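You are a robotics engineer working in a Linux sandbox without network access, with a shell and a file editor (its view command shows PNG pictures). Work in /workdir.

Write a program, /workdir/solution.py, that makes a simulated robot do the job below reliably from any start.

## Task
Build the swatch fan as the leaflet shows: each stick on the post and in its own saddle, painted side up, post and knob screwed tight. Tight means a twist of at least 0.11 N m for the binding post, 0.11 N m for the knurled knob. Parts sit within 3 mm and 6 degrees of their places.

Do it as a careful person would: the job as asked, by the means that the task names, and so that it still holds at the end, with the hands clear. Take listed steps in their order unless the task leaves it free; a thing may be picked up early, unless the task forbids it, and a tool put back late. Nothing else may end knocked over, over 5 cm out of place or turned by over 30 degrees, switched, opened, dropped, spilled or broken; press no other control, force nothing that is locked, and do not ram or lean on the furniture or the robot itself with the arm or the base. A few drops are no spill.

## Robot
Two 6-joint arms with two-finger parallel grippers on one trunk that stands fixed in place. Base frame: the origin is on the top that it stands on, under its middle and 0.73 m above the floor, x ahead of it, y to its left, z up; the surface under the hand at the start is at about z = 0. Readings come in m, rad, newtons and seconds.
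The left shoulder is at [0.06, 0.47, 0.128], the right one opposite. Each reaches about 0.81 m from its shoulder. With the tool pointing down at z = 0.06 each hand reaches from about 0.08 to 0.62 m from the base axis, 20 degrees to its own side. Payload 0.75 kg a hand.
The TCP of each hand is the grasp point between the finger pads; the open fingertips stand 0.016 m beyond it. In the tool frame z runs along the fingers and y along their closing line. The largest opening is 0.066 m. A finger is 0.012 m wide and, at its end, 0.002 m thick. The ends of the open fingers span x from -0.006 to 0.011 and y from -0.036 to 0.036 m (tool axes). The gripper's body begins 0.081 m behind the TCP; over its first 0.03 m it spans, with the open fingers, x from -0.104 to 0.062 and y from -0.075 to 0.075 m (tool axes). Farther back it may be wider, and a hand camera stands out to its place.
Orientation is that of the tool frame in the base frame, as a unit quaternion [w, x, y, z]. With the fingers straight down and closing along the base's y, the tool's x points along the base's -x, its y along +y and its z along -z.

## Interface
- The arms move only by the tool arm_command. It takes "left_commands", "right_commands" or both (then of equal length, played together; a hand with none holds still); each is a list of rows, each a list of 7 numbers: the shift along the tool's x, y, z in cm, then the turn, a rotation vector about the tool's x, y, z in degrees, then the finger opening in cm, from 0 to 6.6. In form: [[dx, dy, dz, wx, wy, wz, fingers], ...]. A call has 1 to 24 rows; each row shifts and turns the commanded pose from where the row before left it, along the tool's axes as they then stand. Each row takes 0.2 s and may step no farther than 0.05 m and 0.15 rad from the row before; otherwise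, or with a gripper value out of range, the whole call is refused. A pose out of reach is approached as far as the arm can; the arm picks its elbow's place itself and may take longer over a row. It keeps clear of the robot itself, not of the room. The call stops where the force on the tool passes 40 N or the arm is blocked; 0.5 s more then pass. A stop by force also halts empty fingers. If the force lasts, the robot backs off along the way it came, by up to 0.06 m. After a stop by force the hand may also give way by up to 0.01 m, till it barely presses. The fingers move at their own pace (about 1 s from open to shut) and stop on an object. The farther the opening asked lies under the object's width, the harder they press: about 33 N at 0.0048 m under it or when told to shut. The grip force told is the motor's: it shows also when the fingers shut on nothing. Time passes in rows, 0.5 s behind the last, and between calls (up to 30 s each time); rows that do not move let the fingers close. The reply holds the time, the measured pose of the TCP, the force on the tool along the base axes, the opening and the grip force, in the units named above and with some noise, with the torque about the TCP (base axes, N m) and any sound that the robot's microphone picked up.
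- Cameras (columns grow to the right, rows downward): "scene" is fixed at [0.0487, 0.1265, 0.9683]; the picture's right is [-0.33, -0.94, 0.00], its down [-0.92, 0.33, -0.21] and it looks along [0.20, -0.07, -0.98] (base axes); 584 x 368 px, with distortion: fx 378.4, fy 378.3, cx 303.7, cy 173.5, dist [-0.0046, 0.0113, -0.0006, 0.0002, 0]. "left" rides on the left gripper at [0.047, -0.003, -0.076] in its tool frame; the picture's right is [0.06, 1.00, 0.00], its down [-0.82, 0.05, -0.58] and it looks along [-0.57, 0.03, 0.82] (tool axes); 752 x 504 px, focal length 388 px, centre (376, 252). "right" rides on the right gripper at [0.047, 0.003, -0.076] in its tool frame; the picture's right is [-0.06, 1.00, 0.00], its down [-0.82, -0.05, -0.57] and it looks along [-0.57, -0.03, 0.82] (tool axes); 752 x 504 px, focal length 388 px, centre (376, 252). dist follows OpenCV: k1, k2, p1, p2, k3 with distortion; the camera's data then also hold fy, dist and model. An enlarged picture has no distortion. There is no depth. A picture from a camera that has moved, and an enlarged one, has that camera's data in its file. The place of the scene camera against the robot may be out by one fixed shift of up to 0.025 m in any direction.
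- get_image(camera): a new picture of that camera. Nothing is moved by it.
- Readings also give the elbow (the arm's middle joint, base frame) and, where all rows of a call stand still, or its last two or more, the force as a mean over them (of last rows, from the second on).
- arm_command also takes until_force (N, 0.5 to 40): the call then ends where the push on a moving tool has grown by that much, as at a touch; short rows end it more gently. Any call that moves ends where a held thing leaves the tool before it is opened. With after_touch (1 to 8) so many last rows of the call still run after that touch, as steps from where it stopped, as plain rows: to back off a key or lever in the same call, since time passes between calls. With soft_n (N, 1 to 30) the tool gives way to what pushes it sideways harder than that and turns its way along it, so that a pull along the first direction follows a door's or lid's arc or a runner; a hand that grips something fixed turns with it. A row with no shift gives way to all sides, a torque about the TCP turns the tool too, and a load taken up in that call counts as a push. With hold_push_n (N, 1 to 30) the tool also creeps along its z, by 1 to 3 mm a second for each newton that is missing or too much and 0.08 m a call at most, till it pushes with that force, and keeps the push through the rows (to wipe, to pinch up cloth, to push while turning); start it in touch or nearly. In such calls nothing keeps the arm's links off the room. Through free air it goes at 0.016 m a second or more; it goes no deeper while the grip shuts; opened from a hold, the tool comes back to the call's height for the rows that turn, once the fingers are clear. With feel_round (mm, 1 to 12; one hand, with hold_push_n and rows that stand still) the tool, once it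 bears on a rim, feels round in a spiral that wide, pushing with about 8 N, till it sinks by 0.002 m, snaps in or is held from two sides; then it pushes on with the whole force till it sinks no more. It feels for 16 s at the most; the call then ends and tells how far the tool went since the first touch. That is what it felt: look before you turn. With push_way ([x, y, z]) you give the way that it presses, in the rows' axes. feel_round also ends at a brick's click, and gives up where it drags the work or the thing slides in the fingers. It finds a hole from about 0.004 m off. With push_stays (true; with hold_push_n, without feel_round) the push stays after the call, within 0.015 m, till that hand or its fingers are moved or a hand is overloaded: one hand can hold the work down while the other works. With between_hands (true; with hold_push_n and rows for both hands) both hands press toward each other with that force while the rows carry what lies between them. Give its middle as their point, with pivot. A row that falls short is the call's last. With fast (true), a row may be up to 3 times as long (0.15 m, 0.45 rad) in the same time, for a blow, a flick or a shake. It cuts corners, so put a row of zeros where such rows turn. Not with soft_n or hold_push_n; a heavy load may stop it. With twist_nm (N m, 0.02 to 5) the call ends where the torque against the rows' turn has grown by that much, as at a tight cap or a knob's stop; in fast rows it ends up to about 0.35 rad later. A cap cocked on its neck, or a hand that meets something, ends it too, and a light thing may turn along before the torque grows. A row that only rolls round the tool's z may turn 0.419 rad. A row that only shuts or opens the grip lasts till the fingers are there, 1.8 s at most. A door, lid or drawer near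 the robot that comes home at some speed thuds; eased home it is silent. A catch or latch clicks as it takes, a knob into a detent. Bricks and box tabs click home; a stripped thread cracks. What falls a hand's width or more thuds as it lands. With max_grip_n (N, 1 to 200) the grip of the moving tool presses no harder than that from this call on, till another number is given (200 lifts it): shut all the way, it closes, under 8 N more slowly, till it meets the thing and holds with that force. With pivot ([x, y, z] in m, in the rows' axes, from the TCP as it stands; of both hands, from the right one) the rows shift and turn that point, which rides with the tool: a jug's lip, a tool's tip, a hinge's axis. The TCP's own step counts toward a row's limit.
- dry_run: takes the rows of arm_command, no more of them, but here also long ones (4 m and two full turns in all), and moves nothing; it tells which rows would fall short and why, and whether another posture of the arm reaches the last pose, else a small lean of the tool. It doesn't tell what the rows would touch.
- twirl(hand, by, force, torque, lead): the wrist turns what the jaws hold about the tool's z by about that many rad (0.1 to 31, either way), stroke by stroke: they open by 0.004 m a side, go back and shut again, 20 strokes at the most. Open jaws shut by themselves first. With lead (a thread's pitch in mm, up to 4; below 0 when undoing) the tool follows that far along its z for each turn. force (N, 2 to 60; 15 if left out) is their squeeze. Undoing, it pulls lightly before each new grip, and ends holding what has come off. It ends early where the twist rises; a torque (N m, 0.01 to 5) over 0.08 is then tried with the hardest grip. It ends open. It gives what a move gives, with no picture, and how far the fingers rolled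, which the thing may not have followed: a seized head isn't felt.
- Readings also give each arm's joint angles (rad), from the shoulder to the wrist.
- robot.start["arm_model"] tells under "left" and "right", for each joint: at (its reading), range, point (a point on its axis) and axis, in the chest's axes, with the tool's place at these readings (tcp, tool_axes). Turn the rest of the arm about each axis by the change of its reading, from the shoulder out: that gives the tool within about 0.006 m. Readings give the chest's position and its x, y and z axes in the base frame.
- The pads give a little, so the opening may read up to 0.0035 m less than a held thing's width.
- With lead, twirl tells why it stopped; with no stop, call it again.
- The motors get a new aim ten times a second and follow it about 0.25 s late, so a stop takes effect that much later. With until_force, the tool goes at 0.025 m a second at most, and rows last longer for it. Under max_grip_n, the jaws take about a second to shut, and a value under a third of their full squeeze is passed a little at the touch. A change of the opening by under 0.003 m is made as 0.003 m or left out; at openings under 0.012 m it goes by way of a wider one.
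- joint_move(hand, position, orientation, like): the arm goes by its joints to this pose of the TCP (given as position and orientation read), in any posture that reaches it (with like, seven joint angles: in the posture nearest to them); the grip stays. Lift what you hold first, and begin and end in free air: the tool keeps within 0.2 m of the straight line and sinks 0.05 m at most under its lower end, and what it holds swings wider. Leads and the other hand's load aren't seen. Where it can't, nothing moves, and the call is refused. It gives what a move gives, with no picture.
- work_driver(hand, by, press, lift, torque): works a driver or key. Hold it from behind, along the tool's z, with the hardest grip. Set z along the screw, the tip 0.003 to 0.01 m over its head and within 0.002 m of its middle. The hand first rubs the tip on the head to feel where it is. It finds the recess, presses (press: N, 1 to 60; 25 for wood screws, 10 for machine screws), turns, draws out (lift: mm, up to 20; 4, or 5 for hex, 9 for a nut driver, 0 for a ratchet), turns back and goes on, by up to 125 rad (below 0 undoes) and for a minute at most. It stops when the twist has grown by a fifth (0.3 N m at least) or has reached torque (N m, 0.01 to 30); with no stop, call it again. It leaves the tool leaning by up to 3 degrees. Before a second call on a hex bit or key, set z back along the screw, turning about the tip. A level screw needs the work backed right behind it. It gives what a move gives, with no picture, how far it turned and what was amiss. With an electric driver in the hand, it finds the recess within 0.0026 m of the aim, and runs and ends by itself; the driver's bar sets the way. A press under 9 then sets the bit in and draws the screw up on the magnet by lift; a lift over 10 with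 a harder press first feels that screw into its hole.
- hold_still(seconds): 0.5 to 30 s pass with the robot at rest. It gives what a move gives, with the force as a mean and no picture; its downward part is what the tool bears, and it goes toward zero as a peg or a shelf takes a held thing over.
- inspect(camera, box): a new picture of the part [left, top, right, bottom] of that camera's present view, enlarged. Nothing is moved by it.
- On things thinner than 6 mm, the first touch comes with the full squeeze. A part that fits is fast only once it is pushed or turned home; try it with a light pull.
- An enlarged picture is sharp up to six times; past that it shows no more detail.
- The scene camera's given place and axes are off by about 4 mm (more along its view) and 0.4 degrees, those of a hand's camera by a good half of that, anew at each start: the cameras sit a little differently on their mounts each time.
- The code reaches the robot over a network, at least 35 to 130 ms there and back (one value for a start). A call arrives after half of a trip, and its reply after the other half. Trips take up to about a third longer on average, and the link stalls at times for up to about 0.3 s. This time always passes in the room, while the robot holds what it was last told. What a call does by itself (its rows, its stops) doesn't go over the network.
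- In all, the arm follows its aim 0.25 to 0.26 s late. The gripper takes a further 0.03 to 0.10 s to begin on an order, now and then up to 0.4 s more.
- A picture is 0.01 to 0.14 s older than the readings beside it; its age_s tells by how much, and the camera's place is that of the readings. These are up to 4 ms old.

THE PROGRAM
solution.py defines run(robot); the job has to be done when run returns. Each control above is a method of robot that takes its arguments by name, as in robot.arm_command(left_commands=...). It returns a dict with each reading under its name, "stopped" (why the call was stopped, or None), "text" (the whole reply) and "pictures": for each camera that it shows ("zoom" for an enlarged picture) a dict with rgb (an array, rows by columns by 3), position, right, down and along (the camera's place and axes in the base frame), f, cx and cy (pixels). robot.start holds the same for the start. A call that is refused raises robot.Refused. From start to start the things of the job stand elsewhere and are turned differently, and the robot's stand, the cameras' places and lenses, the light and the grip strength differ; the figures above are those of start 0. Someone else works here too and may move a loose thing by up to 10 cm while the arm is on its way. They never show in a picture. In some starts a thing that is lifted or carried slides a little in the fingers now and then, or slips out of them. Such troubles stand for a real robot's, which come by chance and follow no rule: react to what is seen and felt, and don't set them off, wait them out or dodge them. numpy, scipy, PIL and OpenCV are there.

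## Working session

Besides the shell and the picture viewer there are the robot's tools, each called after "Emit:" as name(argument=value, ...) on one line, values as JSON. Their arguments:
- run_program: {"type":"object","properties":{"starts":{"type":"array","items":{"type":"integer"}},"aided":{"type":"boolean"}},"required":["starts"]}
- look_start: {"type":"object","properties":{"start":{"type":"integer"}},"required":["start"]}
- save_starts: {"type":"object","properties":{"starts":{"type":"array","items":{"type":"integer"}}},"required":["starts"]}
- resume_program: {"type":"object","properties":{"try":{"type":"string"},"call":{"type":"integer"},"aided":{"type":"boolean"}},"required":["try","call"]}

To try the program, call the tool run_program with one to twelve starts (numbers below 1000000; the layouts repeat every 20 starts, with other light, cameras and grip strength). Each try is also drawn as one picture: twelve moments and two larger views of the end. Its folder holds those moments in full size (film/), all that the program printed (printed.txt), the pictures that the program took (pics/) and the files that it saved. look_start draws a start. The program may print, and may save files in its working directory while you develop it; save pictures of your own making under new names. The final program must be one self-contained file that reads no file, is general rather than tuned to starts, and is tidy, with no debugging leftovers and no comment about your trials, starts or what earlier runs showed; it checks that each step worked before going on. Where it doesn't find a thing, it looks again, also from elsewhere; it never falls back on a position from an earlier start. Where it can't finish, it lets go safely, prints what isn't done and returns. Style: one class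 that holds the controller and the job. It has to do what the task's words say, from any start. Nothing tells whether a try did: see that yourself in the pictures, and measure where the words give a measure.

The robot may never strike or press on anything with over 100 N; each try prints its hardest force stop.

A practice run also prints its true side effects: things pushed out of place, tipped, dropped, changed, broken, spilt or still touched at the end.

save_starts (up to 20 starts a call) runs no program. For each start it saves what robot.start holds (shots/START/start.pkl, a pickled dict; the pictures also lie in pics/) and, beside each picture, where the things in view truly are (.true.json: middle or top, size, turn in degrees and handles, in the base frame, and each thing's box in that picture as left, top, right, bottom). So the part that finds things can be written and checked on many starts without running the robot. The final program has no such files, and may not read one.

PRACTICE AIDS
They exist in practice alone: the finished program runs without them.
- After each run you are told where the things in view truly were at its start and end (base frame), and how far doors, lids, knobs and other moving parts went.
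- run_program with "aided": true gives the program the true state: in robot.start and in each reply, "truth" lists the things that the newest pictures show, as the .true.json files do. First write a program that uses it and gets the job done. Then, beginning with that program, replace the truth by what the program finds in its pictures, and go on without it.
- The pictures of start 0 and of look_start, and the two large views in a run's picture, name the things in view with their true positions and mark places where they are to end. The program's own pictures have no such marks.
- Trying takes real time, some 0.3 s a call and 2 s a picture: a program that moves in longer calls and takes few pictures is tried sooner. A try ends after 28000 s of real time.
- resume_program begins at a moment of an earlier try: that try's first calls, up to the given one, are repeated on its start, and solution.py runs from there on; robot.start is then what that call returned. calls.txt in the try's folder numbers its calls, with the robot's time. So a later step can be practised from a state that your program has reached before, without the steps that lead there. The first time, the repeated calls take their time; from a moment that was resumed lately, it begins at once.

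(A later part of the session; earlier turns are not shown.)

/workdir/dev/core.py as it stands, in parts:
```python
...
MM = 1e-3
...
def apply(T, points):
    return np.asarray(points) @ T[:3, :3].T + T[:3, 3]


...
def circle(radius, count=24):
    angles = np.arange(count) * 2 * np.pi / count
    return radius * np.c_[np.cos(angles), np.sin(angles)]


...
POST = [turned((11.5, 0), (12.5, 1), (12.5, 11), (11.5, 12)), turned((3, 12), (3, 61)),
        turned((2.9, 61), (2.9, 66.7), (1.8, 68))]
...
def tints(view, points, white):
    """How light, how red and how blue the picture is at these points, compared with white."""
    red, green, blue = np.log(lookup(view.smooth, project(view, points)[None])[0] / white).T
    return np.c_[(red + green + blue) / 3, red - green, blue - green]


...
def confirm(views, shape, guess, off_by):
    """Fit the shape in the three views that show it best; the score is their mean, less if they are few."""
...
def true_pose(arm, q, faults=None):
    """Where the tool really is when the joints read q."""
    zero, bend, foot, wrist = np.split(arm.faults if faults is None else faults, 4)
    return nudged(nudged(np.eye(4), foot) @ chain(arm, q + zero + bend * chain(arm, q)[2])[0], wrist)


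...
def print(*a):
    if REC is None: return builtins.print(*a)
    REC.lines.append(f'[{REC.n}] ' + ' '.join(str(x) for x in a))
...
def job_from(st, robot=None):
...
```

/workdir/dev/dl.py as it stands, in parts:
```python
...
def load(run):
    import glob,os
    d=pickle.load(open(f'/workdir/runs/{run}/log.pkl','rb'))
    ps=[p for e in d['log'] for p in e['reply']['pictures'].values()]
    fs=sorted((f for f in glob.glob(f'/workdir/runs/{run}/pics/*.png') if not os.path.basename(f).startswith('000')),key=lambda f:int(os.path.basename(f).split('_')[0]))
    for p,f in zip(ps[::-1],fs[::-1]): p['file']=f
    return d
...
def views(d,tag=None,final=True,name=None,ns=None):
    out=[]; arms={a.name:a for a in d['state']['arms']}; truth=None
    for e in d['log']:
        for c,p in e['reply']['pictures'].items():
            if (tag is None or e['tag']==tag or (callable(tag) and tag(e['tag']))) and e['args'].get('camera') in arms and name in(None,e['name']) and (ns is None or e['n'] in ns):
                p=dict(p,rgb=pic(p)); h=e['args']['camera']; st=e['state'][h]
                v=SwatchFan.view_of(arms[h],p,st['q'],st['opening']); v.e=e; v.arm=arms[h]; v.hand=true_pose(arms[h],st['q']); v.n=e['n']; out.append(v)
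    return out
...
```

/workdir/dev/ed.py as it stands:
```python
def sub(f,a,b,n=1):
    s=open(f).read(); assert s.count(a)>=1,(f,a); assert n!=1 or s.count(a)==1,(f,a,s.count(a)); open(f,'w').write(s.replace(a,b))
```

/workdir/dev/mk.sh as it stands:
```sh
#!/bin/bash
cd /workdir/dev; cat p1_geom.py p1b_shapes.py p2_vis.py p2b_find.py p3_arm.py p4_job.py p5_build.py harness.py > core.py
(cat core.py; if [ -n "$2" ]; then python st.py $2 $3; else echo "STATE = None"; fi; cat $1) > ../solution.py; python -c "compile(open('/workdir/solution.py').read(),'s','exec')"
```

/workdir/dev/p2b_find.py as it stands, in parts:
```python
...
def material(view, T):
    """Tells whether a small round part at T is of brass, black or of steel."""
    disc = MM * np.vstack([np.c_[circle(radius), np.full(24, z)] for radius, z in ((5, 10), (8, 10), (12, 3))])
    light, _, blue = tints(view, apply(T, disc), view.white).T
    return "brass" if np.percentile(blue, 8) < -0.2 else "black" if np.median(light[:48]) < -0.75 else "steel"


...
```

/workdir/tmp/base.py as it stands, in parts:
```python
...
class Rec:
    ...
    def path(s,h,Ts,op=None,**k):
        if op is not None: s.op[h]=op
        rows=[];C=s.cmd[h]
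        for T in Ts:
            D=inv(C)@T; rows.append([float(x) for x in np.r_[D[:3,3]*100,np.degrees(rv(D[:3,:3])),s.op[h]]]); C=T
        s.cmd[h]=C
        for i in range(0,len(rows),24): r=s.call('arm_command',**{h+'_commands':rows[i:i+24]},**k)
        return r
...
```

```bash
cd /workdir/dev; sed -n 1,300p p5_build.py
```

```text
    # -------------------------------------------------------------- what is where

    def fan_shape(self):
        """The stand with all that has been built on it."""
        return STAND + [solid for name in self.built for solid in placed(*FAN[name])]

    def columns(self, without=None, later=False):
        """Upright cylinders (x, y, top, radius) round the robot, the leaflets, the fan and the other loose parts.

        With later, they stand as they will when the turn of the part that is left out has come."""
        columns = [TRUNK, *self.leaflets, (*self.stand[:2, 3], STUD_TOP, 0.003)]
        columns += [(*apply(self.stand, (x, y, PLATE_TOP)), r) for x, y, r in ((0.02, 0, 0.05), (0, 0.06, 0.028), (0, -0.06, 0.028))]
        columns += [(*arm.points[0, :2], *size) for arm in self.arms for size in ((0.05, 0.115), (0.25, 0.07))]
        columns += [(*apply(self.stand @ saddle, (0.078, 0, 0.007)), 0.01) for saddle in SADDLES]
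        if without in NAILS and self.loose[without].T[2, 3] < 10 * MM:
            columns += self.ledges
        parts = {name: (part.shape, part.T) for name, part in self.loose.items() if name != without}
        for name in list(FAN)[:list(FAN).index(without)] if later else self.built:
            parts[name] = FAN[name][0], self.stand @ FAN[name][1]
        return np.vstack([columns, *(columns_round(shape, T) for shape, T in parts.values())])

    def find_stand(self, views):
        """Check that the stand is where it was, and search for it if it is not."""
        sight = confirm(views, self.fan_shape(), self.stand, 8 * MM)
        if sight.score < 0.45:
            guesses = scan(table_map(views, PLATE_TOP, 4 * MM), STAND[:1], np.arange(0, 360, 6) * DEG, 8)
            sight = max([sight] + [confirm(views, self.fan_shape(), T, 15 * MM) for T in guesses], key=lambda s: s.score)
        if sight.score > 0.4 and norm(local_step(self.stand, sight.T) * (1, 1, 0, 0, 0, 0.1)) > 4 * MM:
            self.stand = at(*sight.T[:2, 3], 0, yaw_of(sight.T))

    def find_loose_parts(self, plan, views):
        """Search for the loose parts; any that is not found may still be where it last lay."""
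        names, before = [name for name in FAN if name not in self.built], self.loose
        fitted = [self.stand @ FAN[name][1] for name in self.built if name in NAILS]
        self.loose = find_sticks(views, [name for name in names if name in NAILS], fitted)
        self.loose.update(find_small_parts(plan, views, names, self.columns()[:, :3], self.last_taken))
        for name in before.keys() - self.loose.keys():
            sight = confirm(views, before[name].shape, before[name].T, 6 * MM)
            if sight.score > 0.4:
                self.loose[name] = sight
        for part in self.loose.values():
            del part.views

    def take_stock(self, views):
        """Find the stand, the parts that are still loose, and whatever else takes up room on the table."""
        self.find_stand(views)
        plan = table_map(views, 11 * MM, 2 * MM)
        self.find_loose_parts(plan, views)
        self.must_survey = False
        known = self.columns()
        self.marks = plan.points[::2, ::2, :2][plan.odd[::2, ::2] > 0.2]
        crowded = plan.points[::6, ::6, :2][cv2.GaussianBlur(plan.odd, (0, 0), 5)[::6, ::6] > 0.2]
        self.clutter = [(*spot, 0.12, 0) for spot in crowded if (norm(spot - known[:, :2]) - known[:, 3]).min() > 28 * MM]
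        print('stock', {n: (p.T[:3, 3] * 1e3).round().tolist() + [round(yaw_of(p.T) / DEG), round(float(p.score), 2)] + ['rim'] * (p.shape is WHEELS.get(n)) for n, p in self.loose.items()})  #D

    def survey_if_need_be(self):
        if self.must_survey:
            self.take_stock([self.view_of(*shot) for arm in self.arms for shot in self.shots_from(arm, self.survey_poses(arm))])

    # -------------------------------------------------------------- choosing how to move a part

    def merit(self, arm, T, opening, columns):
        """How well the arm can work at T and just above it: up to 20, and minus infinity if it cannot."""
        if gap(T[:3, 3], self.stand[:3, 3]) < 0.02:
            columns = columns[norm(columns[:, :2] - self.stand[:2, 3]) > 0.07]
        room = room_for_hand(T, opening, columns)
        q = posture_for(arm, T) if room > 0 else None
        raised = None if q is None else posture_for(arm, at(z=HOVER) @ T, q)
        if raised is None:
            return -np.inf
        room = min(room, 0.02 + room_for_hand(T, opening, np.array([TRUNK, *self.clutter])))
        ease = np.array([raised[2] - STRAIGHTEST_ELBOW, q[4] - STRAIGHTEST_WRIST, *np.minimum(q - arm.limits[:, 0], arm.limits[:, 1] - q)])
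        strain = np.maximum(12 - ease / DEG, 0).sum() + 0.5 * abs(q[5]) + 2 * max(165 - gap(T[:3, 3], arm.points[0]) / MM, 0)
        snags = sum(norm(local_step(T, snag) * (1, 1, 0.3, 0.06, 0.06, 0.06)) < 0.035 for snag in arm.snags)
        return min(room / MM, 20) - strain - 15 * snags - self.chance.uniform(0, 1)

    def best_of(self, arm, poses, grip, opening, columns):
        merits = [self.merit(arm, T @ grip, opening, columns) for T in poses]
        return max(merits), poses[np.argmax(merits)]

    def plan(self, name, grips, places, later=False, squeeze=0.0):
        """The best arm, grip and place for moving a loose part; the merit is that of both ends together.

        With squeeze the fingers open less and may push that far against what lies beside the part."""
        part, columns = self.loose[name], self.columns(name, later)
        columns[columns[:, 2] < 0.03, 3] -= squeeze
        spare = max(JAW_ROOM - 3 * squeeze, 4 * MM)
        plan = SimpleNamespace(merit=-np.inf, name=name, shape=part.shape)
        for arm in self.arms if places else []:
            for drawback, grip in grips:
                width = width_in(part.shape, grip)
                taking, source = self.best_of(arm, all_turns(part.shape, part.T), grip, width + spare, columns)
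                if taking + 20 - drawback > plan.merit:
                    putting, place = self.best_of(arm, places, grip, width + spare, columns)
                    if taking + putting - drawback > plan.merit:
                        vars(plan).update(merit=taking + putting - drawback, arm=arm, grip=grip, source=source, place=place,
                                          width=width, opening=width + spare)
        print('plan', name, plan.merit > -np.inf and (plan.arm.name, round(plan.merit, 1), 'lean', round(np.arctan2(plan.grip[0, 2], -plan.grip[2, 2]) / DEG), 'place', (plan.place[:3, 3] * 1e3).round(), round(yaw_of(plan.place @ plan.grip @ FINGERS_DOWN) / DEG), 'from', round(yaw_of(plan.source @ plan.grip @ FINGERS_DOWN) / DEG)))  #D
        return plan

    def next_step(self, name, shape, T):
        """The grips (each with its drawback) and the places for the step that this part needs next."""
        if shape is LYING_POST:
            return ([(0, pinch(45 * MM, -35 * DEG, 0.8 * MM)), (3, pinch(45 * MM, -28 * DEG, 0.8 * MM))],
                    [at(z=1 * MM) @ spot @ pitched(6 * DEG) @ inverse(LYING) for spot in self.handy_places(name, POST)])
        seat = self.stand @ FAN[name][1]
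        if shape is STICK:
            seat[2, 3] = max(seat[2, 3] + 5 * MM, 45 * MM)
            return stick_grips(on_rest(T)), [seat]
        return round_grips((0, 15, 30)) if shape is COLLAR else [(0, SCREW_GRIP)], all_turns(shape, seat)

    def free_places(self, name, shape, count=10):
        """Poses on the bare table, near the stand and well apart, in which a part of this shape has room."""
        grid = np.dstack(np.meshgrid(np.arange(0.05, 0.51, 0.005), np.arange(-0.41, 0.41, 0.005), indexing="ij"))
        room = cKDTree(self.marks).query(grid)[0]
        for x, y, _, radius in [*self.columns(name), *self.columns(name, later=True), *self.ledges]:
            room = np.minimum(room, norm(grid - (x, y)) - radius)
        room = np.pad(room[3:-3, 3:-3], 3)
        half = 64 * MM if shape is STICK else 34 * MM if shape is LYING_POST else 0
        yaws = np.arange(0, 360, 20 if half else 360) * DEG
        axes = np.linspace(-half, half, 13)[:, None] * np.c_[np.cos(yaws), np.sin(yaws)][:, None]
        room = np.dstack([np.min([np.roll(room, shift, (0, 1)) for shift in np.round(-axis / 0.005).astype(int)], 0)
                          for axis in axes])
        fits = room > (18 if shape is STICK else 26) * MM
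        liking = np.minimum(room.max(2), 0.045) - norm(grid - self.stand[:2, 3]) / 10
        spots, places = [], []
        for cell in sorted(map(tuple, np.argwhere(fits.any(2))), key=lambda cell: -liking[cell]):
            if len(spots) < count and all(norm(grid[cell] - spot) > 0.045 for spot in spots):
                spots.append(grid[cell])
                places += [at(*grid[cell], 0, yaw) @ at(-half) for yaw in yaws[fits[cell]]]
        return places

    def handy_places(self, name, shape):
        """Free places from which one of the arms could do the part's next step."""
        grips, places = self.next_step(name, shape, np.eye(4))
        columns, opening = self.columns(name, later=True), width_in(shape, grips[0][1]) + JAW_ROOM
        able = [(self.best_of(arm, places, grip, opening, columns)[0] - drawback, arm, grip)
                for arm in self.arms for drawback, grip in grips if places]
        able = sorted(able, key=lambda option: -option[0])[:3]
        return [T for place in self.free_places(name, shape)
                if any(putting + self.merit(arm, T @ grip, opening, columns) > GOOD_PLAN + 4
                       for putting, arm, grip in able if putting > 0 for T in all_turns(shape, place))
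                for T in all_turns(shape, place)]

    def plan_relay(self, name, places, must):
        """Plan to put a part down in one of these places; if it must be, squeeze the fingers in to take it."""
        part = self.loose[name]
        if part.shape is LYING_POST:
            grips = [(abs(lean) / 10, pinch(38 * MM, lean * DEG, 0.8 * MM, yaw)) for lean in (0, -20, 20, -35, 35) for yaw in (0, np.pi)]
        elif part.shape is STICK:
            grips = stick_grips(on_rest(part.T)) + stick_grips(False, places=(30, 55, 75))
        else:
            grips = round_grips((0, 15, 30, 45))
        for squeeze in (0, 1.5, 3, 6):
            plan = self.plan(name, grips, places, squeeze=squeeze * MM)
            if plan.merit > -np.inf or not must:
                break
        return plan

    # -------------------------------------------------------------- taking and putting down

    def locate(self, plan, T, off_by):
        """Look at the part that is expected at T, and give its pose."""
        view = plan.view = self.look(plan.arm)
        fit = fit_loose(view, plan.shape, T, off_by)
        print(' locate', plan.name, round(fit.score, 2), fit.count, local_step(T, fit.T) / U6, fit.doubt[:3] / MM, 'z', round(fit.T[2, 3] / MM, 1))  #D
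        REC.log[-1]['fits'] = [('lying' if plan.shape is LYING_POST else 'wheel' + plan.name if plan.shape is WHEELS.get(plan.name) else plan.name, fit.T)]  #D
        if fit.score < (0.32 if plan.name == "post" else 0.4):
            raise Setback(f"the {plan.name} is not where it was")
        if plan.shape is STICK and in_sight(view, project(view, apply(fit.T, NAIL_POINTS))).all():
            unlike = dict(zip(NAILS, misfits(view, fit.T)))
            print('  colour', round(unlike[plan.name], 2), min(unlike, key=unlike.get), round(min(unlike.values()), 2))  #D
            if unlike[plan.name] > min(unlike.values()) + 0.2:
                raise Setback(f"another stick lies where the {plan.name} one was")
        return fit.T

    def approach(self, plan):
        """Bring the hand to just above its grip, looking at the part on the way; gives the part's pose."""
        self.go(plan.arm, at(z=HOVER) @ plan.source @ plan.grip)
        T = self.locate(plan, plan.source, 12 * MM)
        self.line(plan.arm, at(z=20 * MM) @ T @ plan.grip)
        return self.locate(plan, T, 3 * MM)

    def take(self, plan):
        """Pick the part up as planned, and note in the plan where it lay and how it is held."""
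        arm, T, self.last_taken = plan.arm, self.approach(plan), plan.name
        self.jaws(arm, plan.opening)
        if lowest_corner(T @ plan.grip) < 7 * MM:
            self.line(arm, at(z=7 * MM) @ T @ plan.grip)
            self.touch_down(arm, at(z=-9 * MM) @ T @ plan.grip)
            print(' table at', round(lowest_corner(arm.hand) * 1e3, 1), 'seen', round(T[2, 3] * 1e3, 1))  #D
            T = at(z=lowest_corner(arm.hand) + max(lowest_corner(plan.grip), 0) - lowest_corner(T @ plan.grip)) @ T
        self.line(arm, T @ plan.grip, pace=0.01)
        self.settle(arm, T @ plan.grip, 1.0 * MM)
        if plan.shape is STICK and T[2, 3] < 5 * MM:
            self.line(arm, at(z=-1.5 * MM) @ T @ plan.grip, pace=0.002)     # keep the fingertips on the table
        self.jaws(arm, 0)
        print(' gripped', plan.name, arm.opening, local_step(T @ plan.grip, arm.hand) / U6)  #D
        if arm.opening < 2 * MM:                                            # something may have held the fingers up
            self.ledges += [(*apply(arm.hand, tip)[:2], 4 * MM, 4 * MM) for tip in both_fingers(FINGERTIP[:3, 3], plan.opening)]
        self.check_grip(plan)
        askew = local_step(inverse(plan.grip), inverse(arm.hand) @ T) * (1, 0, 1, 0, 1, plan.shape is STICK)
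        plan.source, plan.held, self.carried = T, nudged(inverse(plan.grip), askew), plan
        on_post = gap(T[:3, 3], self.stand[:3, 3]) < 6 * MM
        self.line(arm, at(z=POST_TOP + 5 * MM - T[2, 3] if on_post else 25 * MM) @ arm.hand, pace=0.003 if on_post else 0.01)

    @staticmethod
    def check_grip(plan):
        if not -4 * MM < plan.arm.opening - plan.width < 2 * MM:
            raise Setback(f"the {plan.name} is not between the fingers")

    def let_go(self, plan):
        self.jaws(plan.arm, plan.opening)
        self.line(plan.arm, at(z=HOVER / 2) @ plan.arm.hand)
        self.jaws(plan.arm, OPEN)

    def set_down(self, plan):
        """Put the held part on the table at the planned place and draw back; gives its pose."""
        arm = plan.arm
        grip = plan.place @ inverse(plan.held)
        self.go(arm, at(z=15 * MM) @ grip)
        if arm.opening < 2 * MM:
            raise Setback(f"the {plan.name} has slipped out")
        self.touch_down(arm, at(z=-8 * MM) @ grip)
        print(' set down', base_step(grip, arm.hand) / U6)  #D
        rest, self.carried = arm.hand @ plan.held, None
        self.jaws(arm, plan.opening)
        if plan.name == "post":
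            self.jaws(arm, 50 * MM)
        self.line(arm, at(z=0.02) @ arm.hand @ at(z=-0.03 if plan.name == "post" else 0))
        self.rise(arm)
        self.jaws(arm, OPEN)
        return rest

    def relay(self, plan):
        """Move a loose part to another place on the table."""
        if plan.merit == -np.inf:
            raise Setback(f"the {plan.name} is out of reach")
        self.take(plan)
        rest = self.set_down(plan)
        self.loose[plan.name].T = at(*rest[:2, 3], 0, yaw_of(rest))

    def topple(self, name):
        """Tip a collar or knob that stands on its rim over onto its underside, with a rising push."""
        part = self.loose[name]
        plan = self.plan(name, [(0, pinch(17 * MM, 0, 11 * MM, yaw * DEG)) for yaw in range(0, 360, 30)], [part.T])
        if plan.merit == -np.inf:
            raise Setback(f"the {name} is out of reach")
        T = self.approach(plan)
        self.jaws(plan.arm, 0)
        for push in at(), at(-24 * MM, 0, 13 * MM):
            self.line(plan.arm, T @ push @ plan.grip, pace=0.003)
        self.rise(plan.arm)
        self.jaws(plan.arm, OPEN)
        part.shape, part.T = FAN[name][0], at(*apply(T, (-18 * MM, 0, 0))[:2])

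    def lies_face_down(self, name):
        """Look at a stick from close above, if a hand can get there; tells whether two looks show its back."""
        part = self.loose[name]
        for _ in range(2):
            plan = self.plan(name, STICK_VIEWS, [part.T])
            if plan.merit < 0:
                return False
            self.go(plan.arm, part.T @ plan.grip)
            part.T = self.locate(plan, part.T, 15 * MM)
            if not face_down(plan.view, part.T):
                return False
        return True

    def turn_over(self, name):
        """Move a stick to where a hand has room, stand it on its nail there, and lay it down on its other side."""
        part, columns = self.loose[name], self.columns(name)
        places = [part.T] * int(axis_of(part.T)[:, 2].max() < 5 * MM) + self.free_places(name, STICK, 16)
        merits = np.array([[min(self.merit(arm, T @ TURN_OVER[k], 30 * MM, columns) for k in (0, 3, 5, 8)) for T in places]
                           for arm in self.arms])
        arm = self.arms[merits.max(1).argmax()]
        good = [T for T, merit in zip(places, merits[merits.max(1).argmax()]) if merit > max(merits.max() - 8, 0)]
        print('turn', arm.name, len(good), np.sort(merits)[:, -4:].ravel())  #D
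        if not any(T is part.T for T in good):
            self.relay(self.plan_relay(name, good, True))
        plan = SimpleNamespace(name=name, shape=STICK, arm=arm, grip=TURN_OVER[0], source=part.T, opening=30 * MM,
                               width=width_in(STICK, TURN_OVER[0]))
        self.take(plan)
        for tool in TURN_OVER[1:4]:
            self.line(arm, plan.source @ tool)
        self.carried = None
        for tool in TURN_OVER[4:]:
            self.line(arm, plan.source @ tool, pace=0.006, max_grip_n=LIGHT_GRIP)
        self.let_go(plan)
        part.T = at(*apply(plan.source, (138 * MM, 0, 0))[:2], 0, yaw_of(plan.source) + np.pi)

    # -------------------------------------------------------------- building

    def find_fan(self, view, guess, off_by, screens, turns=(0,)):
        """The stand's pose in the picture; where it fits badly, it may have been turned or pushed."""
        def attempt(turn, reach):
            return fit_shape(view, self.fan_shape(), guess @ at(yaw=turn * DEG), [4 * MM] * 3 + [0.4 * DEG] * 2 + [2 * DEG], reach, screens)

        fan = best(attempt(turn, off_by) for turn in turns)
```

```bash
cd /workdir/dev; sed -n 300,600p p5_build.py; cat harness.py
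```

```text
        fan = best(attempt(turn, off_by) for turn in turns)
        if fan.score < 0.4:
            fan = best([fan] + [attempt(turn, 15 * MM) for turn in range(-12, 13, 4)])
        print('  fan', round(fan.score, 2), fan.count, local_step(guess, fan.T) / U6)  #D
        if fan.score < 0.3:
            raise Setback("the stand is not where it was")
        return fan.T

    def observe(self, plan, off_by=3 * MM):
        """Find both the held part and the fan in one picture; gives the part's offset from the line it is to go down."""
        self.check_grip(plan)
        view = self.look(plan.arm)
        part = fit_held(view, plan.shape, plan.arm.hand @ plan.held)
        slid = local_step(plan.arm.hand @ plan.held, part.T)  #D
        if part.score < 0.25:
            raise Setback(f"the {plan.name} has shifted in the fingers")
        plan.stand = self.find_fan(view, plan.stand, off_by, placed(plan.shape, part.T))
        plan.held = inverse(plan.arm.hand) @ part.T
        REC.log[-1]['fits'] = [(plan.name, part.T), (list(self.built), plan.stand)]  #D
        print(' sight', plan.name, round(part.score, 2), 'slid', slid / U6, 'rel', local_step(plan.stand @ at(z=STUD_TOP if plan.shape is POST else POST_TOP, yaw=yaw_of(plan.line)), part.T) / U6)  #D
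        return local_step(plan.stand @ plan.line, part.T)

    @staticmethod
    def lined_up(plan, height):
        """The tool's pose with the held part at this height on the line it is to go down."""
        return plan.stand @ at(z=height) @ plan.line @ inverse(plan.held)

    def ease_past(self, plan, edge, miss):
        """Get the held part past the edge at this height with light pushes, lifting it to aim anew if it catches."""
        arm, pushes, catches = plan.arm, 0, 0
        for _ in range(40):
            if norm(miss[:2]) < (1.3 if pushes else 0.8) * MM and miss[2] < edge + 7 * MM and pushes < 3:
                pushes += 1
                if plan.name in SCREWS:
                    plan.line = plan.line @ at(yaw=-0.2)
                self.line(arm, self.lined_up(plan, min(miss[2], edge - 1 * MM) - 3.5 * MM), pace=0.002)
            else:
                if pushes:
                    self.line(arm, at(z=max(edge + 2 * MM - miss[2], 0)) @ arm.hand, pace=0.01)
                    plan.line[:2, 3] = min(0.25 * catches, 1) * MM * circle(1, 5)[2 * catches % 5]
                    pushes, catches = 0, catches + 1
                self.line(arm, self.lined_up(plan, edge + 2 * MM), pace=0.01)
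                self.settle(arm, self.lined_up(plan, edge + 2 * MM))
            miss = self.observe(plan)
            past = norm(miss[:2]) < 1.6 * MM and miss[2] < edge - (1.7 if plan.shape is KNOB else 2.7) * MM
            if plan.name in SCREWS:
                self.mounted = plan if past else None
            if past and (plan.name not in SCREWS or pushes > 1 and norm(miss[3:5]) < 4 * DEG):
                return miss
        raise Setback(f"the {plan.name} does not go on")

    def lower_to_seat(self, plan):
        """Slide the held stick or collar down the post till the fingertips are just above the stack."""
        for _ in range(4):
            height = FAN[plan.name][1][2, 3] - min(0, lowest_corner(inverse(plan.held)))
            self.touch_down(plan.arm, self.lined_up(plan, height - 1 * MM), 15)
            miss = self.observe(plan)
            if miss[2] < height + 3 * MM and abs(miss[5]) < 1 * DEG:
                return
        raise Setback(f"the {plan.name} does not go down to its place")

    def thread(self, plan):
        """Bring the held part over the stud or the post, and down as far as it goes without screwing."""
        plan.stand, plan.line = self.stand, at(yaw=yaw_of(inverse(self.stand) @ plan.place))
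        tip = STUD_TOP if plan.shape is POST else POST_TOP
        self.go(plan.arm, self.lined_up(plan, max(tip + 12 * MM, 75 * MM)))
        miss = self.observe(plan, 10 * MM)
        if plan.shape is POST:
            self.line(plan.arm, self.lined_up(plan, tip + 12 * MM))
            miss = self.observe(plan)
        miss = self.ease_past(plan, tip, miss)
        if plan.name not in SCREWS:
            self.ease_past(plan, POST_LEDGE, miss)
            self.lower_to_seat(plan)
        self.carried, self.mounted = None, plan

    def regrip(self, plan):
        """Open, turn the wrist back and centre the fingers on the part that is being screwed."""
        arm = plan.arm
        self.jaws(arm, plan.opening)
        T = arm.hand @ inverse(SCREW_GRIP)
        if abs(T[2, :2]).max() > 2 * DEG:
            self.settle(arm, at(*T[:3, 3], yaw_of(T)) @ SCREW_GRIP, 1.0 * MM)
        self.roll(arm, -STROKE_END, 0.41)
        T = at(*T[:3, 3], yaw_of(arm.hand @ inverse(SCREW_GRIP)))
        for _ in range(3):
            fit = fit_shape(self.look(arm), plan.shape, T, level(2 * MM, 2 * MM, 0.1 * DEG), 5 * MM)
            T, miss = fit.T, local_step(fit.T @ SCREW_GRIP, arm.hand)
            print('  regrip', round(fit.score, 2), miss / U6, (T[:3, 3] - self.stand[:3, 3]) / MM)  #D
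            REC.log[-1]['fits'] = [(plan.name, fit.T)]  #D
            if fit.score < 0.22:
                raise Setback(f"the {plan.name} is not on its thread")
            if norm(miss[:3] * (1, 1, 0.5)) < 1.2 * MM:
                break
            self.settle(arm, at(*T[:3, 3], yaw_of(T)) @ SCREW_GRIP)

    def run_down(self, arm):
        """Turn on through the rest of a stroke; tells whether the twist rose on the way."""
        return any(self.roll(arm, goal, 0.15, LEAD, twist_nm=0.05) or arm.twist > 0.2 for goal in (0, STROKE_END))

    def turn_on(self, arm):
        """Turn on by a small step; gives the torque that the wrist then exerts."""
        self.roll(arm, arm.spin * arm.aim[5] + 0.05, 0.1)
        return arm.twist

    def screw(self, plan):
        """Turn the part down in strokes of the wrist, and from its seat on in small steps till it is tight."""
        arm, seated = plan.arm, False
        self.reset_aim(arm)
        for _ in range(18):
            self.regrip(plan)
            friction = np.mean([self.turn_on(arm) for _ in range(7)][1:]) if seated else None
            self.jaws(arm, 0)
            self.check_grip(plan)
            twists = []
            while seated and len(twists) < 16:
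                twists.append(self.turn_on(arm) - friction)
                if len(twists) >= 3 and np.mean(twists[-3:]) > TIGHT or len(twists) == 16 and np.mean(twists[-8:]) > JUST_TIGHT:
                    print('  tight', np.round(twists, 2))  #D
                    return
            if seated: print('  not tight', np.round(twists, 2))  #D
            seated = seated and np.mean(twists[-8:]) > 0.06 or self.run_down(arm)
        raise Setback(f"the {plan.name} does not get tight")

    def look_at_place(self, plan, stand):
        """Find the stand, and on it the part that should be near its place; gives the part's fit."""
        view, seat = self.look(plan.arm), FAN[plan.name][1]
        if plan.shape is not STICK:
            seat = seat @ at(yaw=yaw_of(inverse(stand) @ plan.arm.hand @ FINGERS_DOWN))
        turns = range(-16, 5, 4) if plan.name in SCREWS else (0,)
        stand = self.find_fan(view, stand, 8 * MM, placed(plan.shape, stand @ seat), turns)
        self.stand = at(*stand[:2, 3], 0, yaw_of(stand))
        part = fit_held(view, plan.shape, stand @ seat)
        miss = local_step(stand @ seat, part.T)
        part.on_post = part.score > 0.25 and norm(miss[:2]) < 4 * MM
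        part.upright = norm(miss[3:5]) < 8 * DEG
        part.in_place = (part.on_post and max(norm(miss[:2]), 0.75 * abs(miss[2])) < 2.2 * MM
                         and (plan.shape is not STICK or norm(miss[4:]) < 2.5 * DEG))
        REC.log[-1]['fits'] = [(plan.name, part.T), (list(self.built), stand)]  #D
        print(' place', plan.name, round(part.score, 2), miss / U6)  #D
        return part

    def finish(self, plan):
        """Screw the part on the post tight if it is a screw, let go, and see that it lies in its place."""
        stand = plan.stand
        if plan.name in SCREWS:
            self.screw(plan)
            stand = pose((*(plan.arm.hand @ inverse(SCREW_GRIP))[:2, 3] - stand[:2, 3], 0)) @ stand
        self.let_go(plan)
        if not self.look_at_place(plan, stand).in_place:
            raise Setback(f"the {plan.name} is not in its place")

    def take_up_again(self, plan):
        """Go back to a part that was left on the stand; tells whether it could be finished there."""
        above = at(z=HOVER / 2) @ self.stand @ FAN[plan.name][1]
        above = self.best_of(plan.arm, all_turns(plan.shape, above), plan.grip, OPEN, self.columns(plan.name))[1]
        self.go(plan.arm, above @ plan.grip)
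        part = self.look_at_place(plan, self.stand)
        if plan.name in SCREWS and part.on_post and part.upright:
            self.line(plan.arm, at(*part.T[:3, 3], yaw_of(part.T)) @ SCREW_GRIP, pace=0.01)
            plan.stand = self.stand
            self.finish(plan)
            return True
        if part.on_post:
            self.loose[plan.name] = SimpleNamespace(shape=plan.shape, T=part.T)
        return part.in_place and plan.name not in SCREWS

    def in_the_way(self, name, margin):
        """Whether a stick that is fitted before this part would come within the margin of it."""
        part, earlier = self.loose[name], list(FAN)[1:list(FAN).index(name)]
        own = np.array(columns_round(part.shape, part.T))[:, None]
        fan = np.array([column for other in earlier for column in columns_round(FAN[other][0], self.stand @ FAN[other][1])])
        return bool(earlier) and (norm(own[..., :2] - fan[:, :2]) - own[..., 3] - fan[:, 3]).min() < margin

    def make_ready(self, name, early=False):
        """Move the part or set it upright till it can be brought to the stand; gives the plan for that, or None."""
        if self.loose[name].shape is WHEELS.get(name):
            self.topple(name)
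        for _ in range(4):
            part = self.loose[name]
            plan = self.plan(name, *self.next_step(name, part.shape, part.T), later=True)
            if early and self.in_the_way(name, (3 if part.shape is STICK else 10) * MM):
                plan.merit = -np.inf
            relay = plan
            if plan.merit < GOOD_PLAN:
                relay = self.plan_relay(name, self.handy_places(name, part.shape), plan.merit == -np.inf and not early)
            if relay.merit > plan.merit + 6:
                self.relay(relay)
            elif plan.merit == -np.inf:
                return None
            elif part.shape is LYING_POST:
                self.take(plan)
                rest = self.set_down(plan) @ LYING
                part.shape, part.T = POST, at(*rest[:2, 3])
            else:
                return plan
        return None

    def clear_the_way(self):
        """Move the parts that the growing fan would cover or hem in, while they can still be reached."""
        self.survey_if_need_be()
        for name in self.loose:
            if self.in_the_way(name, 45 * MM):
                self.make_ready(name, early=True)

    def fit(self, name):
        """Bring one part from the table to its place on the stand."""
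        self.survey_if_need_be()
        if not (self.mounted and self.take_up_again(self.mounted)):
            self.mounted = None
            if name not in self.loose:
                raise Setback(f"the {name} is nowhere to be seen")
            if name in NAILS and self.lies_face_down(name):
                self.turn_over(name)
                if self.lies_face_down(name):
                    raise Setback(f"the {name} still lies painted side down")
            plan = self.make_ready(name)
            if plan is None:
                raise Setback(f"the {name} is out of reach")
            self.take(plan)
            self.thread(plan)
            mark(name + '_on')  #D
            self.finish(plan)
        self.mounted = None
        self.built.append(name)
        self.loose.pop(name, None)

    def inspect_fan(self):
        """Look at the finished fan from above till each stick's nail has been seen in its place."""
        for arm in self.arms:
            for shot in self.shots_from(arm, self.survey_poses(arm)[:4]):
                view = self.view_of(*shot)
                stand = fit_shape(view, self.fan_shape(), self.stand, level(4 * MM, 4 * MM, 2 * DEG), 10 * MM).T
                print('inspect', np.array([misfits(view, stand @ FAN[name][1])[k] for k, name in enumerate(NAILS)]))  #D
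                self.unseen = [name for k, name in enumerate(NAILS)
                               if name in self.unseen and misfits(view, stand @ FAN[name][1])[k] > 0.4]
                if not self.unseen:
                    return

    def recover(self):
        """Put back whatever is still in the fingers, and get both hands clear."""
        plan, self.carried, self.must_survey = self.carried, None, True
        for arm in self.arms:
            self.reset_aim(arm)
        if plan and not self.mounted and plan.arm.opening > 2 * MM:
            with suppress(*self.troubles):
                self.line(plan.arm, at(z=max(0, CLEAR_HEIGHT - 0.015 - plan.arm.hand[2, 3])) @ plan.arm.hand, pace=0.005)
            try:
                self.set_down(SimpleNamespace(**{**vars(plan), "place": plan.source}))
            except self.troubles:
                with suppress(*self.troubles):
                    self.touch_down(plan.arm, at(z=-lowest_corner(plan.arm.hand)) @ plan.arm.hand)
        for arm in self.arms:
            with suppress(*self.troubles):
                self.jaws(arm, arm.opening + JAW_ROOM)
                self.rise(arm)
                self.jaws(arm, OPEN)

    def persist(self, step, *details):
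        """Do a step; after a setback, let go and try again. Tells whether it worked."""
        for _ in range(ATTEMPTS):
            try:
                step(*details)
                mark(details[0] if step == self.fit else step.__name__)  #D
                return True
            except self.troubles as reason:
                print(f"Setback: {reason}")
                if not isinstance(reason, Setback): print(traceback.format_exc())  #D
                mark(f'{details[0] if step == self.fit else step.__name__}_fail{_}')  #D
                self.recover()
        return False

    def build(self):
        """Fit the parts in their order, draw both hands back, and say what is not done."""
        if self.stand is not None or self.persist(self.calibrate):
            for name in FAN:
                REC.tag = name  #D
                if name in self.built: continue  #D
                if self.built == ["post"]:
                    self.persist(self.clear_the_way)
                if not self.persist(self.fit, name):
                    break
        missing = [name for name in FAN if name not in self.built]
        if not missing:
            self.persist(self.inspect_fan)
        for arm in self.arms:
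            self.persist(self.park, arm)
        if missing:
            print("Not done; these parts are not fitted:", ", ".join(missing))
        elif self.unseen:
            print("Built, but these sticks were not seen in their places at the end:", ", ".join(self.unseen))
        else:
            print("The fan is built.")


# ======================= development harness =======================
import resource, pickle, time, base64, zlib, traceback, builtins
np.set_printoptions(precision=2, suppress=True, linewidth=200)
class Rec:
    def __init__(s, robot):
        s.r = robot; s.start = robot.start; s.Refused = robot.Refused; s.log = []; s.tag = ''; s.truth = {}; s.job = None; s.n = 0
        s.last = robot.start; s.lines = []
    def __getattr__(s, name):
        def call(**k):
            r = getattr(s.r, name)(**k); s.n += 1
            e = {a: b for a, b in r.items() if a != 'pictures'}
            e['pictures'] = {c: dict(p, rgb=None) for c, p in r.get('pictures', {}).items()}
            if 'left_position' in r: s.last = r
            st = {a.name: dict(q=a.q, aim=a.aim, opening=a.opening, faults=a.faults, mount=a.mount) for a in s.job.arms} if s.job else None
            s.log.append(dict(name=name, args=k, reply=e, tag=s.tag, state=st, n=s.n))
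            return r
        return call
    def save(s, **extra):
        st = {a: b for a, b in s.start.items()}
        pickle.dump(dict(start=st, log=s.log, **extra), open('log.pkl', 'wb'))
        open('out.txt', 'w').write('\n'.join(s.lines))
REC = None
U6 = np.repeat([MM, DEG], 3)
def print(*a):
    if REC is None: return builtins.print(*a)
    REC.lines.append(f'[{REC.n}] ' + ' '.join(str(x) for x in a))
def state_of(job):
    st = {k: v for k, v in vars(job).items() if k not in ('robot', 'survey', 'sightings', 'troubles')}
    for k in ('carried', 'mounted'):
        if st.get(k): st[k] = SimpleNamespace(**{**vars(st[k]), 'shape': 'lying' if st[k].shape is LYING_POST else st[k].name})
    if 'loose' in st: st['loose'] = {n: SimpleNamespace(T=p.T, shape='lying' if p.shape is LYING_POST else n) for n, p in st['loose'].items()}
    return st
def job_from(st, robot=None):
    job = SwatchFan.__new__(SwatchFan); vars(job).update(st); job.robot = robot
    for a in job.arms: a.spin = np.sign(a.axes[5] @ a.tool[:3, 2]); a.snags = getattr(a, 'snags', [])
    job.loose = {n: SimpleNamespace(T=p.T, shape=LYING_POST if p.shape == 'lying' else FAN[n][0]) for n, p in job.loose.items()}
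    job.must_survey = st.get('must_survey', False); job.unseen = list(NAILS); job.ledges = st.get('ledges', []); job.leaflets = st.get('leaflets', []); job.last_taken = st.get('last_taken'); job.clutter = [(*c[:2], 0.12, 0) for c in st['clutter']]
    if robot: job.troubles = Setback, robot.Refused, ValueError, LookupError, cv2.error
    for k in ('carried', 'mounted'):
        p = st.get(k); setattr(job, k, p)
        if p: p.shape = LYING_POST if isinstance(p.shape, str) and p.shape == 'lying' else FAN[p.name][0]
    return job
def mark(name):
    REC.marks[name] = (getattr(REC.job, 'calls0', 0) + REC.n, pickle.dumps(dict(state_of(REC.job), calls0=getattr(REC.job, 'calls0', 0) + REC.n)))
def harness(robot, body, state=None):
    global REC
    REC = rec = Rec(robot); t = time.process_time(); rec.marks = {}
    if state is None: job = SwatchFan(rec)
    else:
        job = job_from(pickle.loads(zlib.decompress(base64.b64decode(state))), rec)
    rec.job = job
    try: body(job, rec)
    except Exception: builtins.print(traceback.format_exc()[-80:]); print(traceback.format_exc())
    finally:
        builtins.print('built', len(job.built), job.unseen, [l.replace('Setback: ', '').replace('stopped in ', '')[:60] for l in rec.lines if '] Setback: ' in l], 'calls', rec.n, 'cpu', round(time.process_time() - t), 'MB', resource.getrusage(resource.RUSAGE_SELF).ru_maxrss // 1024)
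        rec.save(state=state_of(job), marks=rec.marks)
def zoom(job, arm, X, half):
    hand = true_pose(arm, arm.q); v = SimpleNamespace(camera=hand @ arm.mount, focal=387.9, centre=np.array([376, 252.]))
    u, w = project(v, X); hv = half * 504 / 752; u = np.clip(u, half, 752 - half); w = np.clip(w, hv, 504 - hv)
    p = job.robot.inspect(camera=arm.name, box=[int(u - half), int(w - hv), int(u + half), int(w + hv)])['pictures']['zoom']
    return job.view_of(arm, p, arm.q, arm.opening)
def aim_at(arm, X, yaw, lean, dist, row=0.0, roll=0):
    T = hand_pose((0, 0, 0), yaw * DEG, lean * DEG) @ pose(turn=(roll * DEG, 0, 0)); C = T @ arm.mount
    s = C[:3, :3] @ (0, row, 1); T[:3, 3] += np.array(X) - C[:3, 3] - s / norm(s) * dist
    return T
```

```bash
cd /workdir/dev; python - <<'E'
from ed import sub
sub('p2b_find.py','np.percentile(blue, 8) < -0.2 else "black" if np.median(light[:48]) < -0.75','np.percentile(blue, 8) < -0.13 else "black" if np.median(light[:48]) < -0.68')
E
./mk.sh full.py; cat t58.py; cat e16.py; cat e15.py; cat t49.py; ls /workdir; ls /workdir/runs 2>/dev/null | tail -5
```

```text
from dl import *
import core, glob, os
from core import builtins
core.print=lambda *a:None
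runs={}
for r in sorted(glob.glob('/workdir/runs/03[23]_start*')): runs[int(r.split('start')[1])%20]=os.path.basename(r)
for s in map(int,sys.argv[1].split(',')):
    d=load(runs[s]); n0=d['marks']['calibrate'][0]; job=job_from(pickle.loads(d['marks']['calibrate'][1])); old=dict(job.loose); job.loose={}
    ns=[e['n'] for e in d['log'][:n0] if e['name']=='get_image']; vs=views(d,ns=ns)
    job.leaflets=find_leaflets(vs); job.take_stock([v for v in vs if v.camera[2,3]>0.33])
    feas=[[posture_for(a,hand_pose((x,y*a.side,.3),w*DEG*a.side,-20*DEG)) is not None for x,y,w in[(0.28,0.04,-90),(0.09,0.23,-120),(0.22,.29,150),(.2,.14,60)]] for a in job.arms]
    builtins.print(s,len(job.loose),'missing',set(FAN)-set(job.loose),'diff',{n:round(norm(p.T[:2,3]-old[n].T[:2,3])*1e3) for n,p in job.loose.items() if n in old and norm(p.T[:2,3]-old[n].T[:2,3])>0.004},{n:round(float(job.loose[n].score),2) for n in('post','collar','knob') if n in job.loose},len(job.leaflets),len(job.clutter),np.array(feas,int).ravel(),flush=True)
    pickle.dump(state_of(job),open(f'/workdir/tmp/job{s}.pkl','wb'))
def body(job, rec):
    job.persist(job.calibrate)
    def wheel(name):
        job.survey_if_need_be()
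        W = WHEELS[name][0].frame
        plan = job.plan(name, [(0, pinch(0, -45 * DEG, 1.0 * MM))], [T @ at(yaw=a * DEG) @ W for T in job.free_places(name, COLLAR, 5) for a in range(0, 360, 30)])
        if plan.merit == -np.inf: plan = job.plan(name, [(0, pinch(0, 45 * DEG, 1.0 * MM))], [T @ at(yaw=a * DEG) @ W for T in job.free_places(name, COLLAR, 5) for a in range(0, 360, 30)])
        job.take(plan); job.set_down(plan)
        job.loose.pop(name); job.must_survey = True; job.survey_if_need_be()
        plan = job.make_ready(name)
        job.approach(plan); job.rise(plan.arm)
    for name in 'collar', 'knob':
        rec.tag = name
        try: wheel(name)
        except job.troubles as e: print('Setback: ', repr(e)); job.recover()
    rec.tag = 'post'
    job.persist(job.fit, 'post')
def run(robot): harness(robot, body, STATE)
def body(job, rec):
    rng = np.random.default_rng(int(abs(rec.start['left_position'][0] * 1e4 + rec.start['right_position'][1] * 1e6)))
    names = list(FAN); todo = set(rng.choice(names[1:13], 3, replace=False)) | {names[int(rng.choice([0, 13, 14]))]}
    take = job.take
    def take_and_drop(plan):
        take(plan)
        if plan.name in todo:
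            todo.discard(plan.name); arm = plan.arm
            try: job.line(arm, at(z=rng.uniform(0, 0.06)) @ arm.hand)
            except Setback: pass
            job.jaws(arm, arm.opening + 8 * MM); job.jaws(arm, 0)
            raise Setback('drop ' + plan.name)
    job.take = take_and_drop
    try: job.build()
    finally: del job.take
_state_of = state_of
def state_of(job): return {k: v for k, v in _state_of(job).items() if k != 'take'}
def run(robot): harness(robot, body, STATE)
from dl import *
import glob,os
L=pickle.load(open('tall.pkl','rb'))
def wedge(t):
    # frame: origin mid of front-bottom edge, x into depth
    yaw=(t['yaw']+90)*DEG; return at(t['centre'][0],t['centre'][1],0,yaw)@at(-0.0965)
def clear(F,hand,opening):
    s=hand_spheres(opening); c=apply(inverse(F)@hand,s[:,:3])
    u=np.array([0.134,0,0.265])/0.297
    a=np.clip(c@u,0,0.297); near=a[:,None]*u; near[:,1]=np.clip(c[:,1],-0.21,0.21)
    g=norm(c-near)-s[:,3]; return g.min(),g.argmin()%13
for r in sorted(glob.glob('/workdir/runs/03[239]_start*')+glob.glob('/workdir/runs/040_start*')):
    r=os.path.basename(r); s=int(r.split('start')[1])%20
    try: d=pickle.load(open(f'/workdir/runs/{r}/log.pkl','rb'))
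    except Exception: continue
    if 'leaflet' not in L.get(s,{}): continue
    F=wedge(L[s]['leaflet']); arms={a.name:a for a in d['state']['arms']}
    q={n:np.array(d['start'][n+'_joint angles'])[JOINTS] for n in arms}; bad=[]; moved=[]; last=None
    for e in d['log']:
        for t in e['reply'].get('truth',[]) or []:
            if t['name']=='leaflet':
                if last is None or norm(np.array(t['centre'])-last)>0.002: moved.append((e['n'],np.round(np.array(t['centre'][:2])*1e3).astype(int).tolist())); last=np.array(t['centre'])
        for n,a in arms.items():
            rows=e['args'].get(n+'_commands')
            if rows and not e['reply'].get('stopped'):
                T=true_pose(a,q[n]); best_=(9,0)
                if T[0,3]>0.2 or norm(np.array(rows)[:,:3]).sum()>3:
                  for k,row in enumerate(rows):
                    T=T@pose(np.array(row[:3])/100,np.array(row[3:6])*DEG); best_=min(best_,(*clear(F,T,row[6]/100),k==len(rows)-1))
                if best_[0]<0.012: bad.append(f"{e['n']}{e['tag'][:4]}:{best_[0]*1e3:.0f}s{best_[1]}{'e' if best_[2] else 'T'}")
            if n+'_joint angles' in e['reply']: q[n]=np.array(e['reply'][n+'_joint angles'])[JOINTS]
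    builtins.print(r,moved if len(moved)>1 else '',' '.join(bad[:14]),len(bad))
dev
pics
runs
shots
solution.py
start0
tmp
cal5
cal6
cal7
cal8
cal9
```

```bash
cd /workdir/dev; cat t61.py; cat dl.py; df -h /workdir | tail -1; du -sh /workdir/runs
```

```text
from dl import *
import glob,os
def stats(v,T):
    disc = MM * np.vstack([np.c_[circle(radius), np.full(24, z)] for radius, z in ((5, 10), (8, 10), (12, 3))])
    light,_,blue=tints(v,apply(T,disc),v.white).T; return np.percentile(blue,8),np.median(light[:48])
out={'knob':[],'collar':[],'post':[]}
for r in sorted(glob.glob('/workdir/runs/03[239]_start*')+glob.glob('/workdir/runs/04[01]_start*')):
    try: d=load(os.path.basename(r))
    except Exception: continue
    n0=d['marks']['calibrate'][0]; tr=truth(d)
    vs=[v for v in views(d,ns=[e['n'] for e in d['log'][:n0] if e['name']=='get_image' and e['state'] and true_pose([a for a in d['state']['arms'] if a.name==e['args']['camera']][0],e['state'][e['args']['camera']]['q'])[2,3]>0.27]) if abs(v.hand[2,2])>0.92]
    for n,k,sh in(('knob','knurled knob',KNOB),('collar','spacer collar',COLLAR)):
        s=confirm(vs,sh,at(*tr[k][0]['centre'][:2]),12*MM); a=np.array([stats(*x) for x in s.views])
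        if len(a): out[n].append((a[:,0].min(),a[:,1].min()))
for n in('knob','collar'): a=np.array(out[n]); print(n,len(a),np.sort(a[:,0])[[0,1,2,-3,-2,-1]],np.sort(a[:,1])[[0,1,2,-3,-2,-1]])
from core import *
import pickle,sys,time
np.set_printoptions(precision=2,suppress=True,linewidth=200)
U=np.repeat([MM,DEG],3)
def load(run):
    import glob,os
    d=pickle.load(open(f'/workdir/runs/{run}/log.pkl','rb'))
    ps=[p for e in d['log'] for p in e['reply']['pictures'].values()]
    fs=sorted((f for f in glob.glob(f'/workdir/runs/{run}/pics/*.png') if not os.path.basename(f).startswith('000')),key=lambda f:int(os.path.basename(f).split('_')[0]))
    for p,f in zip(ps[::-1],fs[::-1]): p['file']=f
    return d
def pic(p): return cv2.imdecode(p['png'],1) if 'png' in p else np.ascontiguousarray(cv2.imread(p['file'])[...,::-1])
def views(d,tag=None,final=True,name=None,ns=None):
    out=[]; arms={a.name:a for a in d['state']['arms']}; truth=None
    for e in d['log']:
        for c,p in e['reply']['pictures'].items():
            if (tag is None or e['tag']==tag or (callable(tag) and tag(e['tag']))) and e['args'].get('camera') in arms and name in(None,e['name']) and (ns is None or e['n'] in ns):
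                p=dict(p,rgb=pic(p)); h=e['args']['camera']; st=e['state'][h]
                v=SwatchFan.view_of(arms[h],p,st['q'],st['opening']); v.e=e; v.arm=arms[h]; v.hand=true_pose(arms[h],st['q']); v.n=e['n']; out.append(v)
    return out
def mont(ims,cols,sc=1,out='/workdir/tmp/m.png'):
    ims=[cv2.resize(i,None,fx=sc,fy=sc,interpolation=cv2.INTER_AREA if sc<1 else cv2.INTER_CUBIC) if sc!=1 else i for i in ims]
    h=max(i.shape[0] for i in ims); w=max(i.shape[1] for i in ims); rows=(len(ims)+cols-1)//cols
    M=np.zeros((rows*h,cols*w,3),np.uint8)
    for k,i in enumerate(ims):
        if i.ndim==2: i=np.dstack([i]*3)
        M[k//cols*h:k//cols*h+i.shape[0],k%cols*w:k%cols*w+i.shape[1]]=i
    cv2.imwrite(out,M[...,::-1])
def draw(v,items,sc=1,gamma=1,crop=None,text=None):
    im=cv2.resize((255*(v.rgb/255.)**gamma).astype(np.uint8),None,fx=sc,fy=sc,interpolation=cv2.INTER_CUBIC); allp=[]
    for (shape,T),col in zip(items,[(255,0,0),(0,200,0),(0,80,255),(255,0,255)]*9):
        pp=norm(T[:3,3]-v.camera[:3,3])/v.focal
        P=apply(T,visible_edges(shape,apply(inverse(T),v.camera[:3,3]),pp*3/sc)[0]); uv=project(v,P); uv=uv[in_sight(v,uv)]; uv=((uv+.5)*sc).astype(int); im[uv[:,1],uv[:,0]]=col; allp.append(uv)
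    if crop:
        uv=allp[0] if len(allp[0]) else np.array([[376,252]]); c=(uv.min(0)+uv.max(0))//2; w,h=crop; x=int(np.clip(c[0]-w//2,0,max(0,im.shape[1]-w))); y=int(np.clip(c[1]-h//2,0,max(0,im.shape[0]-h))); im=im[y:y+h,x:x+w].copy()
    if text: cv2.putText(im,str(text),(4,14),0,.5,(255,0,0),1)
    return im
def truth(d):
    out={}
    for t in d['start'].get('truth',[]): out.setdefault(t['name'],[]).append(t)
    return out
CAL={s:(f'010_start{s}' if s in(0,8) else f'014_start{s}' if s<7 else f'017_start{s}') for s in range(20)}
def all_truth(d):
    T={}
    for e in [dict(reply=d['start'])]+d['log']:
        for t in e['reply'].get('truth',[]) or []: T.setdefault(t['name'],{}).setdefault(tuple(np.round(t['centre'],3)),t)
    return {k:list(v.values()) for k,v in T.items()}
def caljob(s): return job_from(pickle.loads(pickle.load(open(f'/workdir/runs/cal{s}/log.pkl','rb'))['marks']['cal'][1]))
/dev/vda        252G   20G   62G  25% /
18G	/workdir/runs
```

```bash
cd /workdir/dev; cat > t62.py <<'E'
from dl import *
import glob,os
def stats(v,T):
    disc = MM * np.vstack([np.c_[circle(radius), np.full(24, z)] for radius, z in ((5, 10), (8, 10), (12, 3))])
    light,_,blue=tints(v,apply(T,disc),v.white).T; return np.percentile(blue,8),np.median(light[:48])
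out=[]
for r in sorted(glob.glob('/workdir/runs/03[239]_start*')+glob.glob('/workdir/runs/04[01]_start*')):
    try: d=load(os.path.basename(r))
    except Exception: continue
    n0=d['marks']['calibrate'][0]; job=job_from(pickle.loads(d['marks']['calibrate'][1]))
    p=job.loose.get('post')
    if p is None or p.shape is not POST: continue
    vs=[v for v in views(d,ns=[e['n'] for e in d['log'][:n0] if e['name']=='get_image' and e['state'] and true_pose([a for a in d['state']['arms'] if a.name==e['args']['camera']][0],e['state'][e['args']['camera']]['q'])[2,3]>0.27]) if abs(v.hand[2,2])>0.92]
    s=confirm(vs,POST,p.T,12*MM); a=np.array([stats(*x) for x in s.views])
    builtins.print(os.path.basename(r),a.T.ravel())
E
python t62.py
```

```text
(no output)
```

```bash
cd /workdir/dev; cat > t62.py <<'E'
from dl import *
import glob,os
def stats(v,T):
    disc = MM * np.vstack([np.c_[circle(radius), np.full(24, z)] for radius, z in ((5, 10), (8, 10), (12, 3))])
    light,_,blue=tints(v,apply(T,disc),v.white).T; return np.percentile(blue,8),np.median(light[:48])
out=[]
for r in sorted(glob.glob('/workdir/runs/03[239]_start*')+glob.glob('/workdir/runs/04[01]_start*')):
    try: d=load(os.path.basename(r))
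    except Exception: continue
    es=[e for e in d['log'] if e.get('fits') and len(e['fits'])==1 and e['fits'][0][0]=='post' and e['fits'][0][1][2,3]<0.006]
    if es:
        v=views(d,ns=[es[0]['n']])[0]; out.append(stats(v,es[0]['fits'][0][1]))
a=np.array(out); builtins.print(np.sort(a[:,0]),np.sort(a[:,1]))
E
python t62.py
```

```text
[-0.03 -0.02 -0.02 -0.02 -0.01 -0.01 -0.01 -0.01 -0.01 -0.01 -0.01 -0.01 -0.01 -0.01 -0.01 -0.01 -0.01 -0.01 -0.01 -0.   -0.   -0.   -0.   -0.   -0.   -0.   -0.   -0.   -0.   -0.   -0.   -0.   -0.
  0.    0.    0.    0.    0.    0.    0.    0.    0.01  0.01  0.01  0.01] [-0.49 -0.45 -0.45 -0.44 -0.43 -0.42 -0.42 -0.41 -0.37 -0.35 -0.35 -0.35 -0.33 -0.33 -0.31 -0.29 -0.29 -0.28 -0.27 -0.26 -0.25 -0.25 -0.25 -0.21 -0.2  -0.16 -0.16 -0.15 -0.15 -0.14 -0.12 -0.11 -0.11
 -0.04 -0.04 -0.04 -0.03 -0.03  0.02  0.03  0.04  0.1   0.1   0.11  0.17]
```

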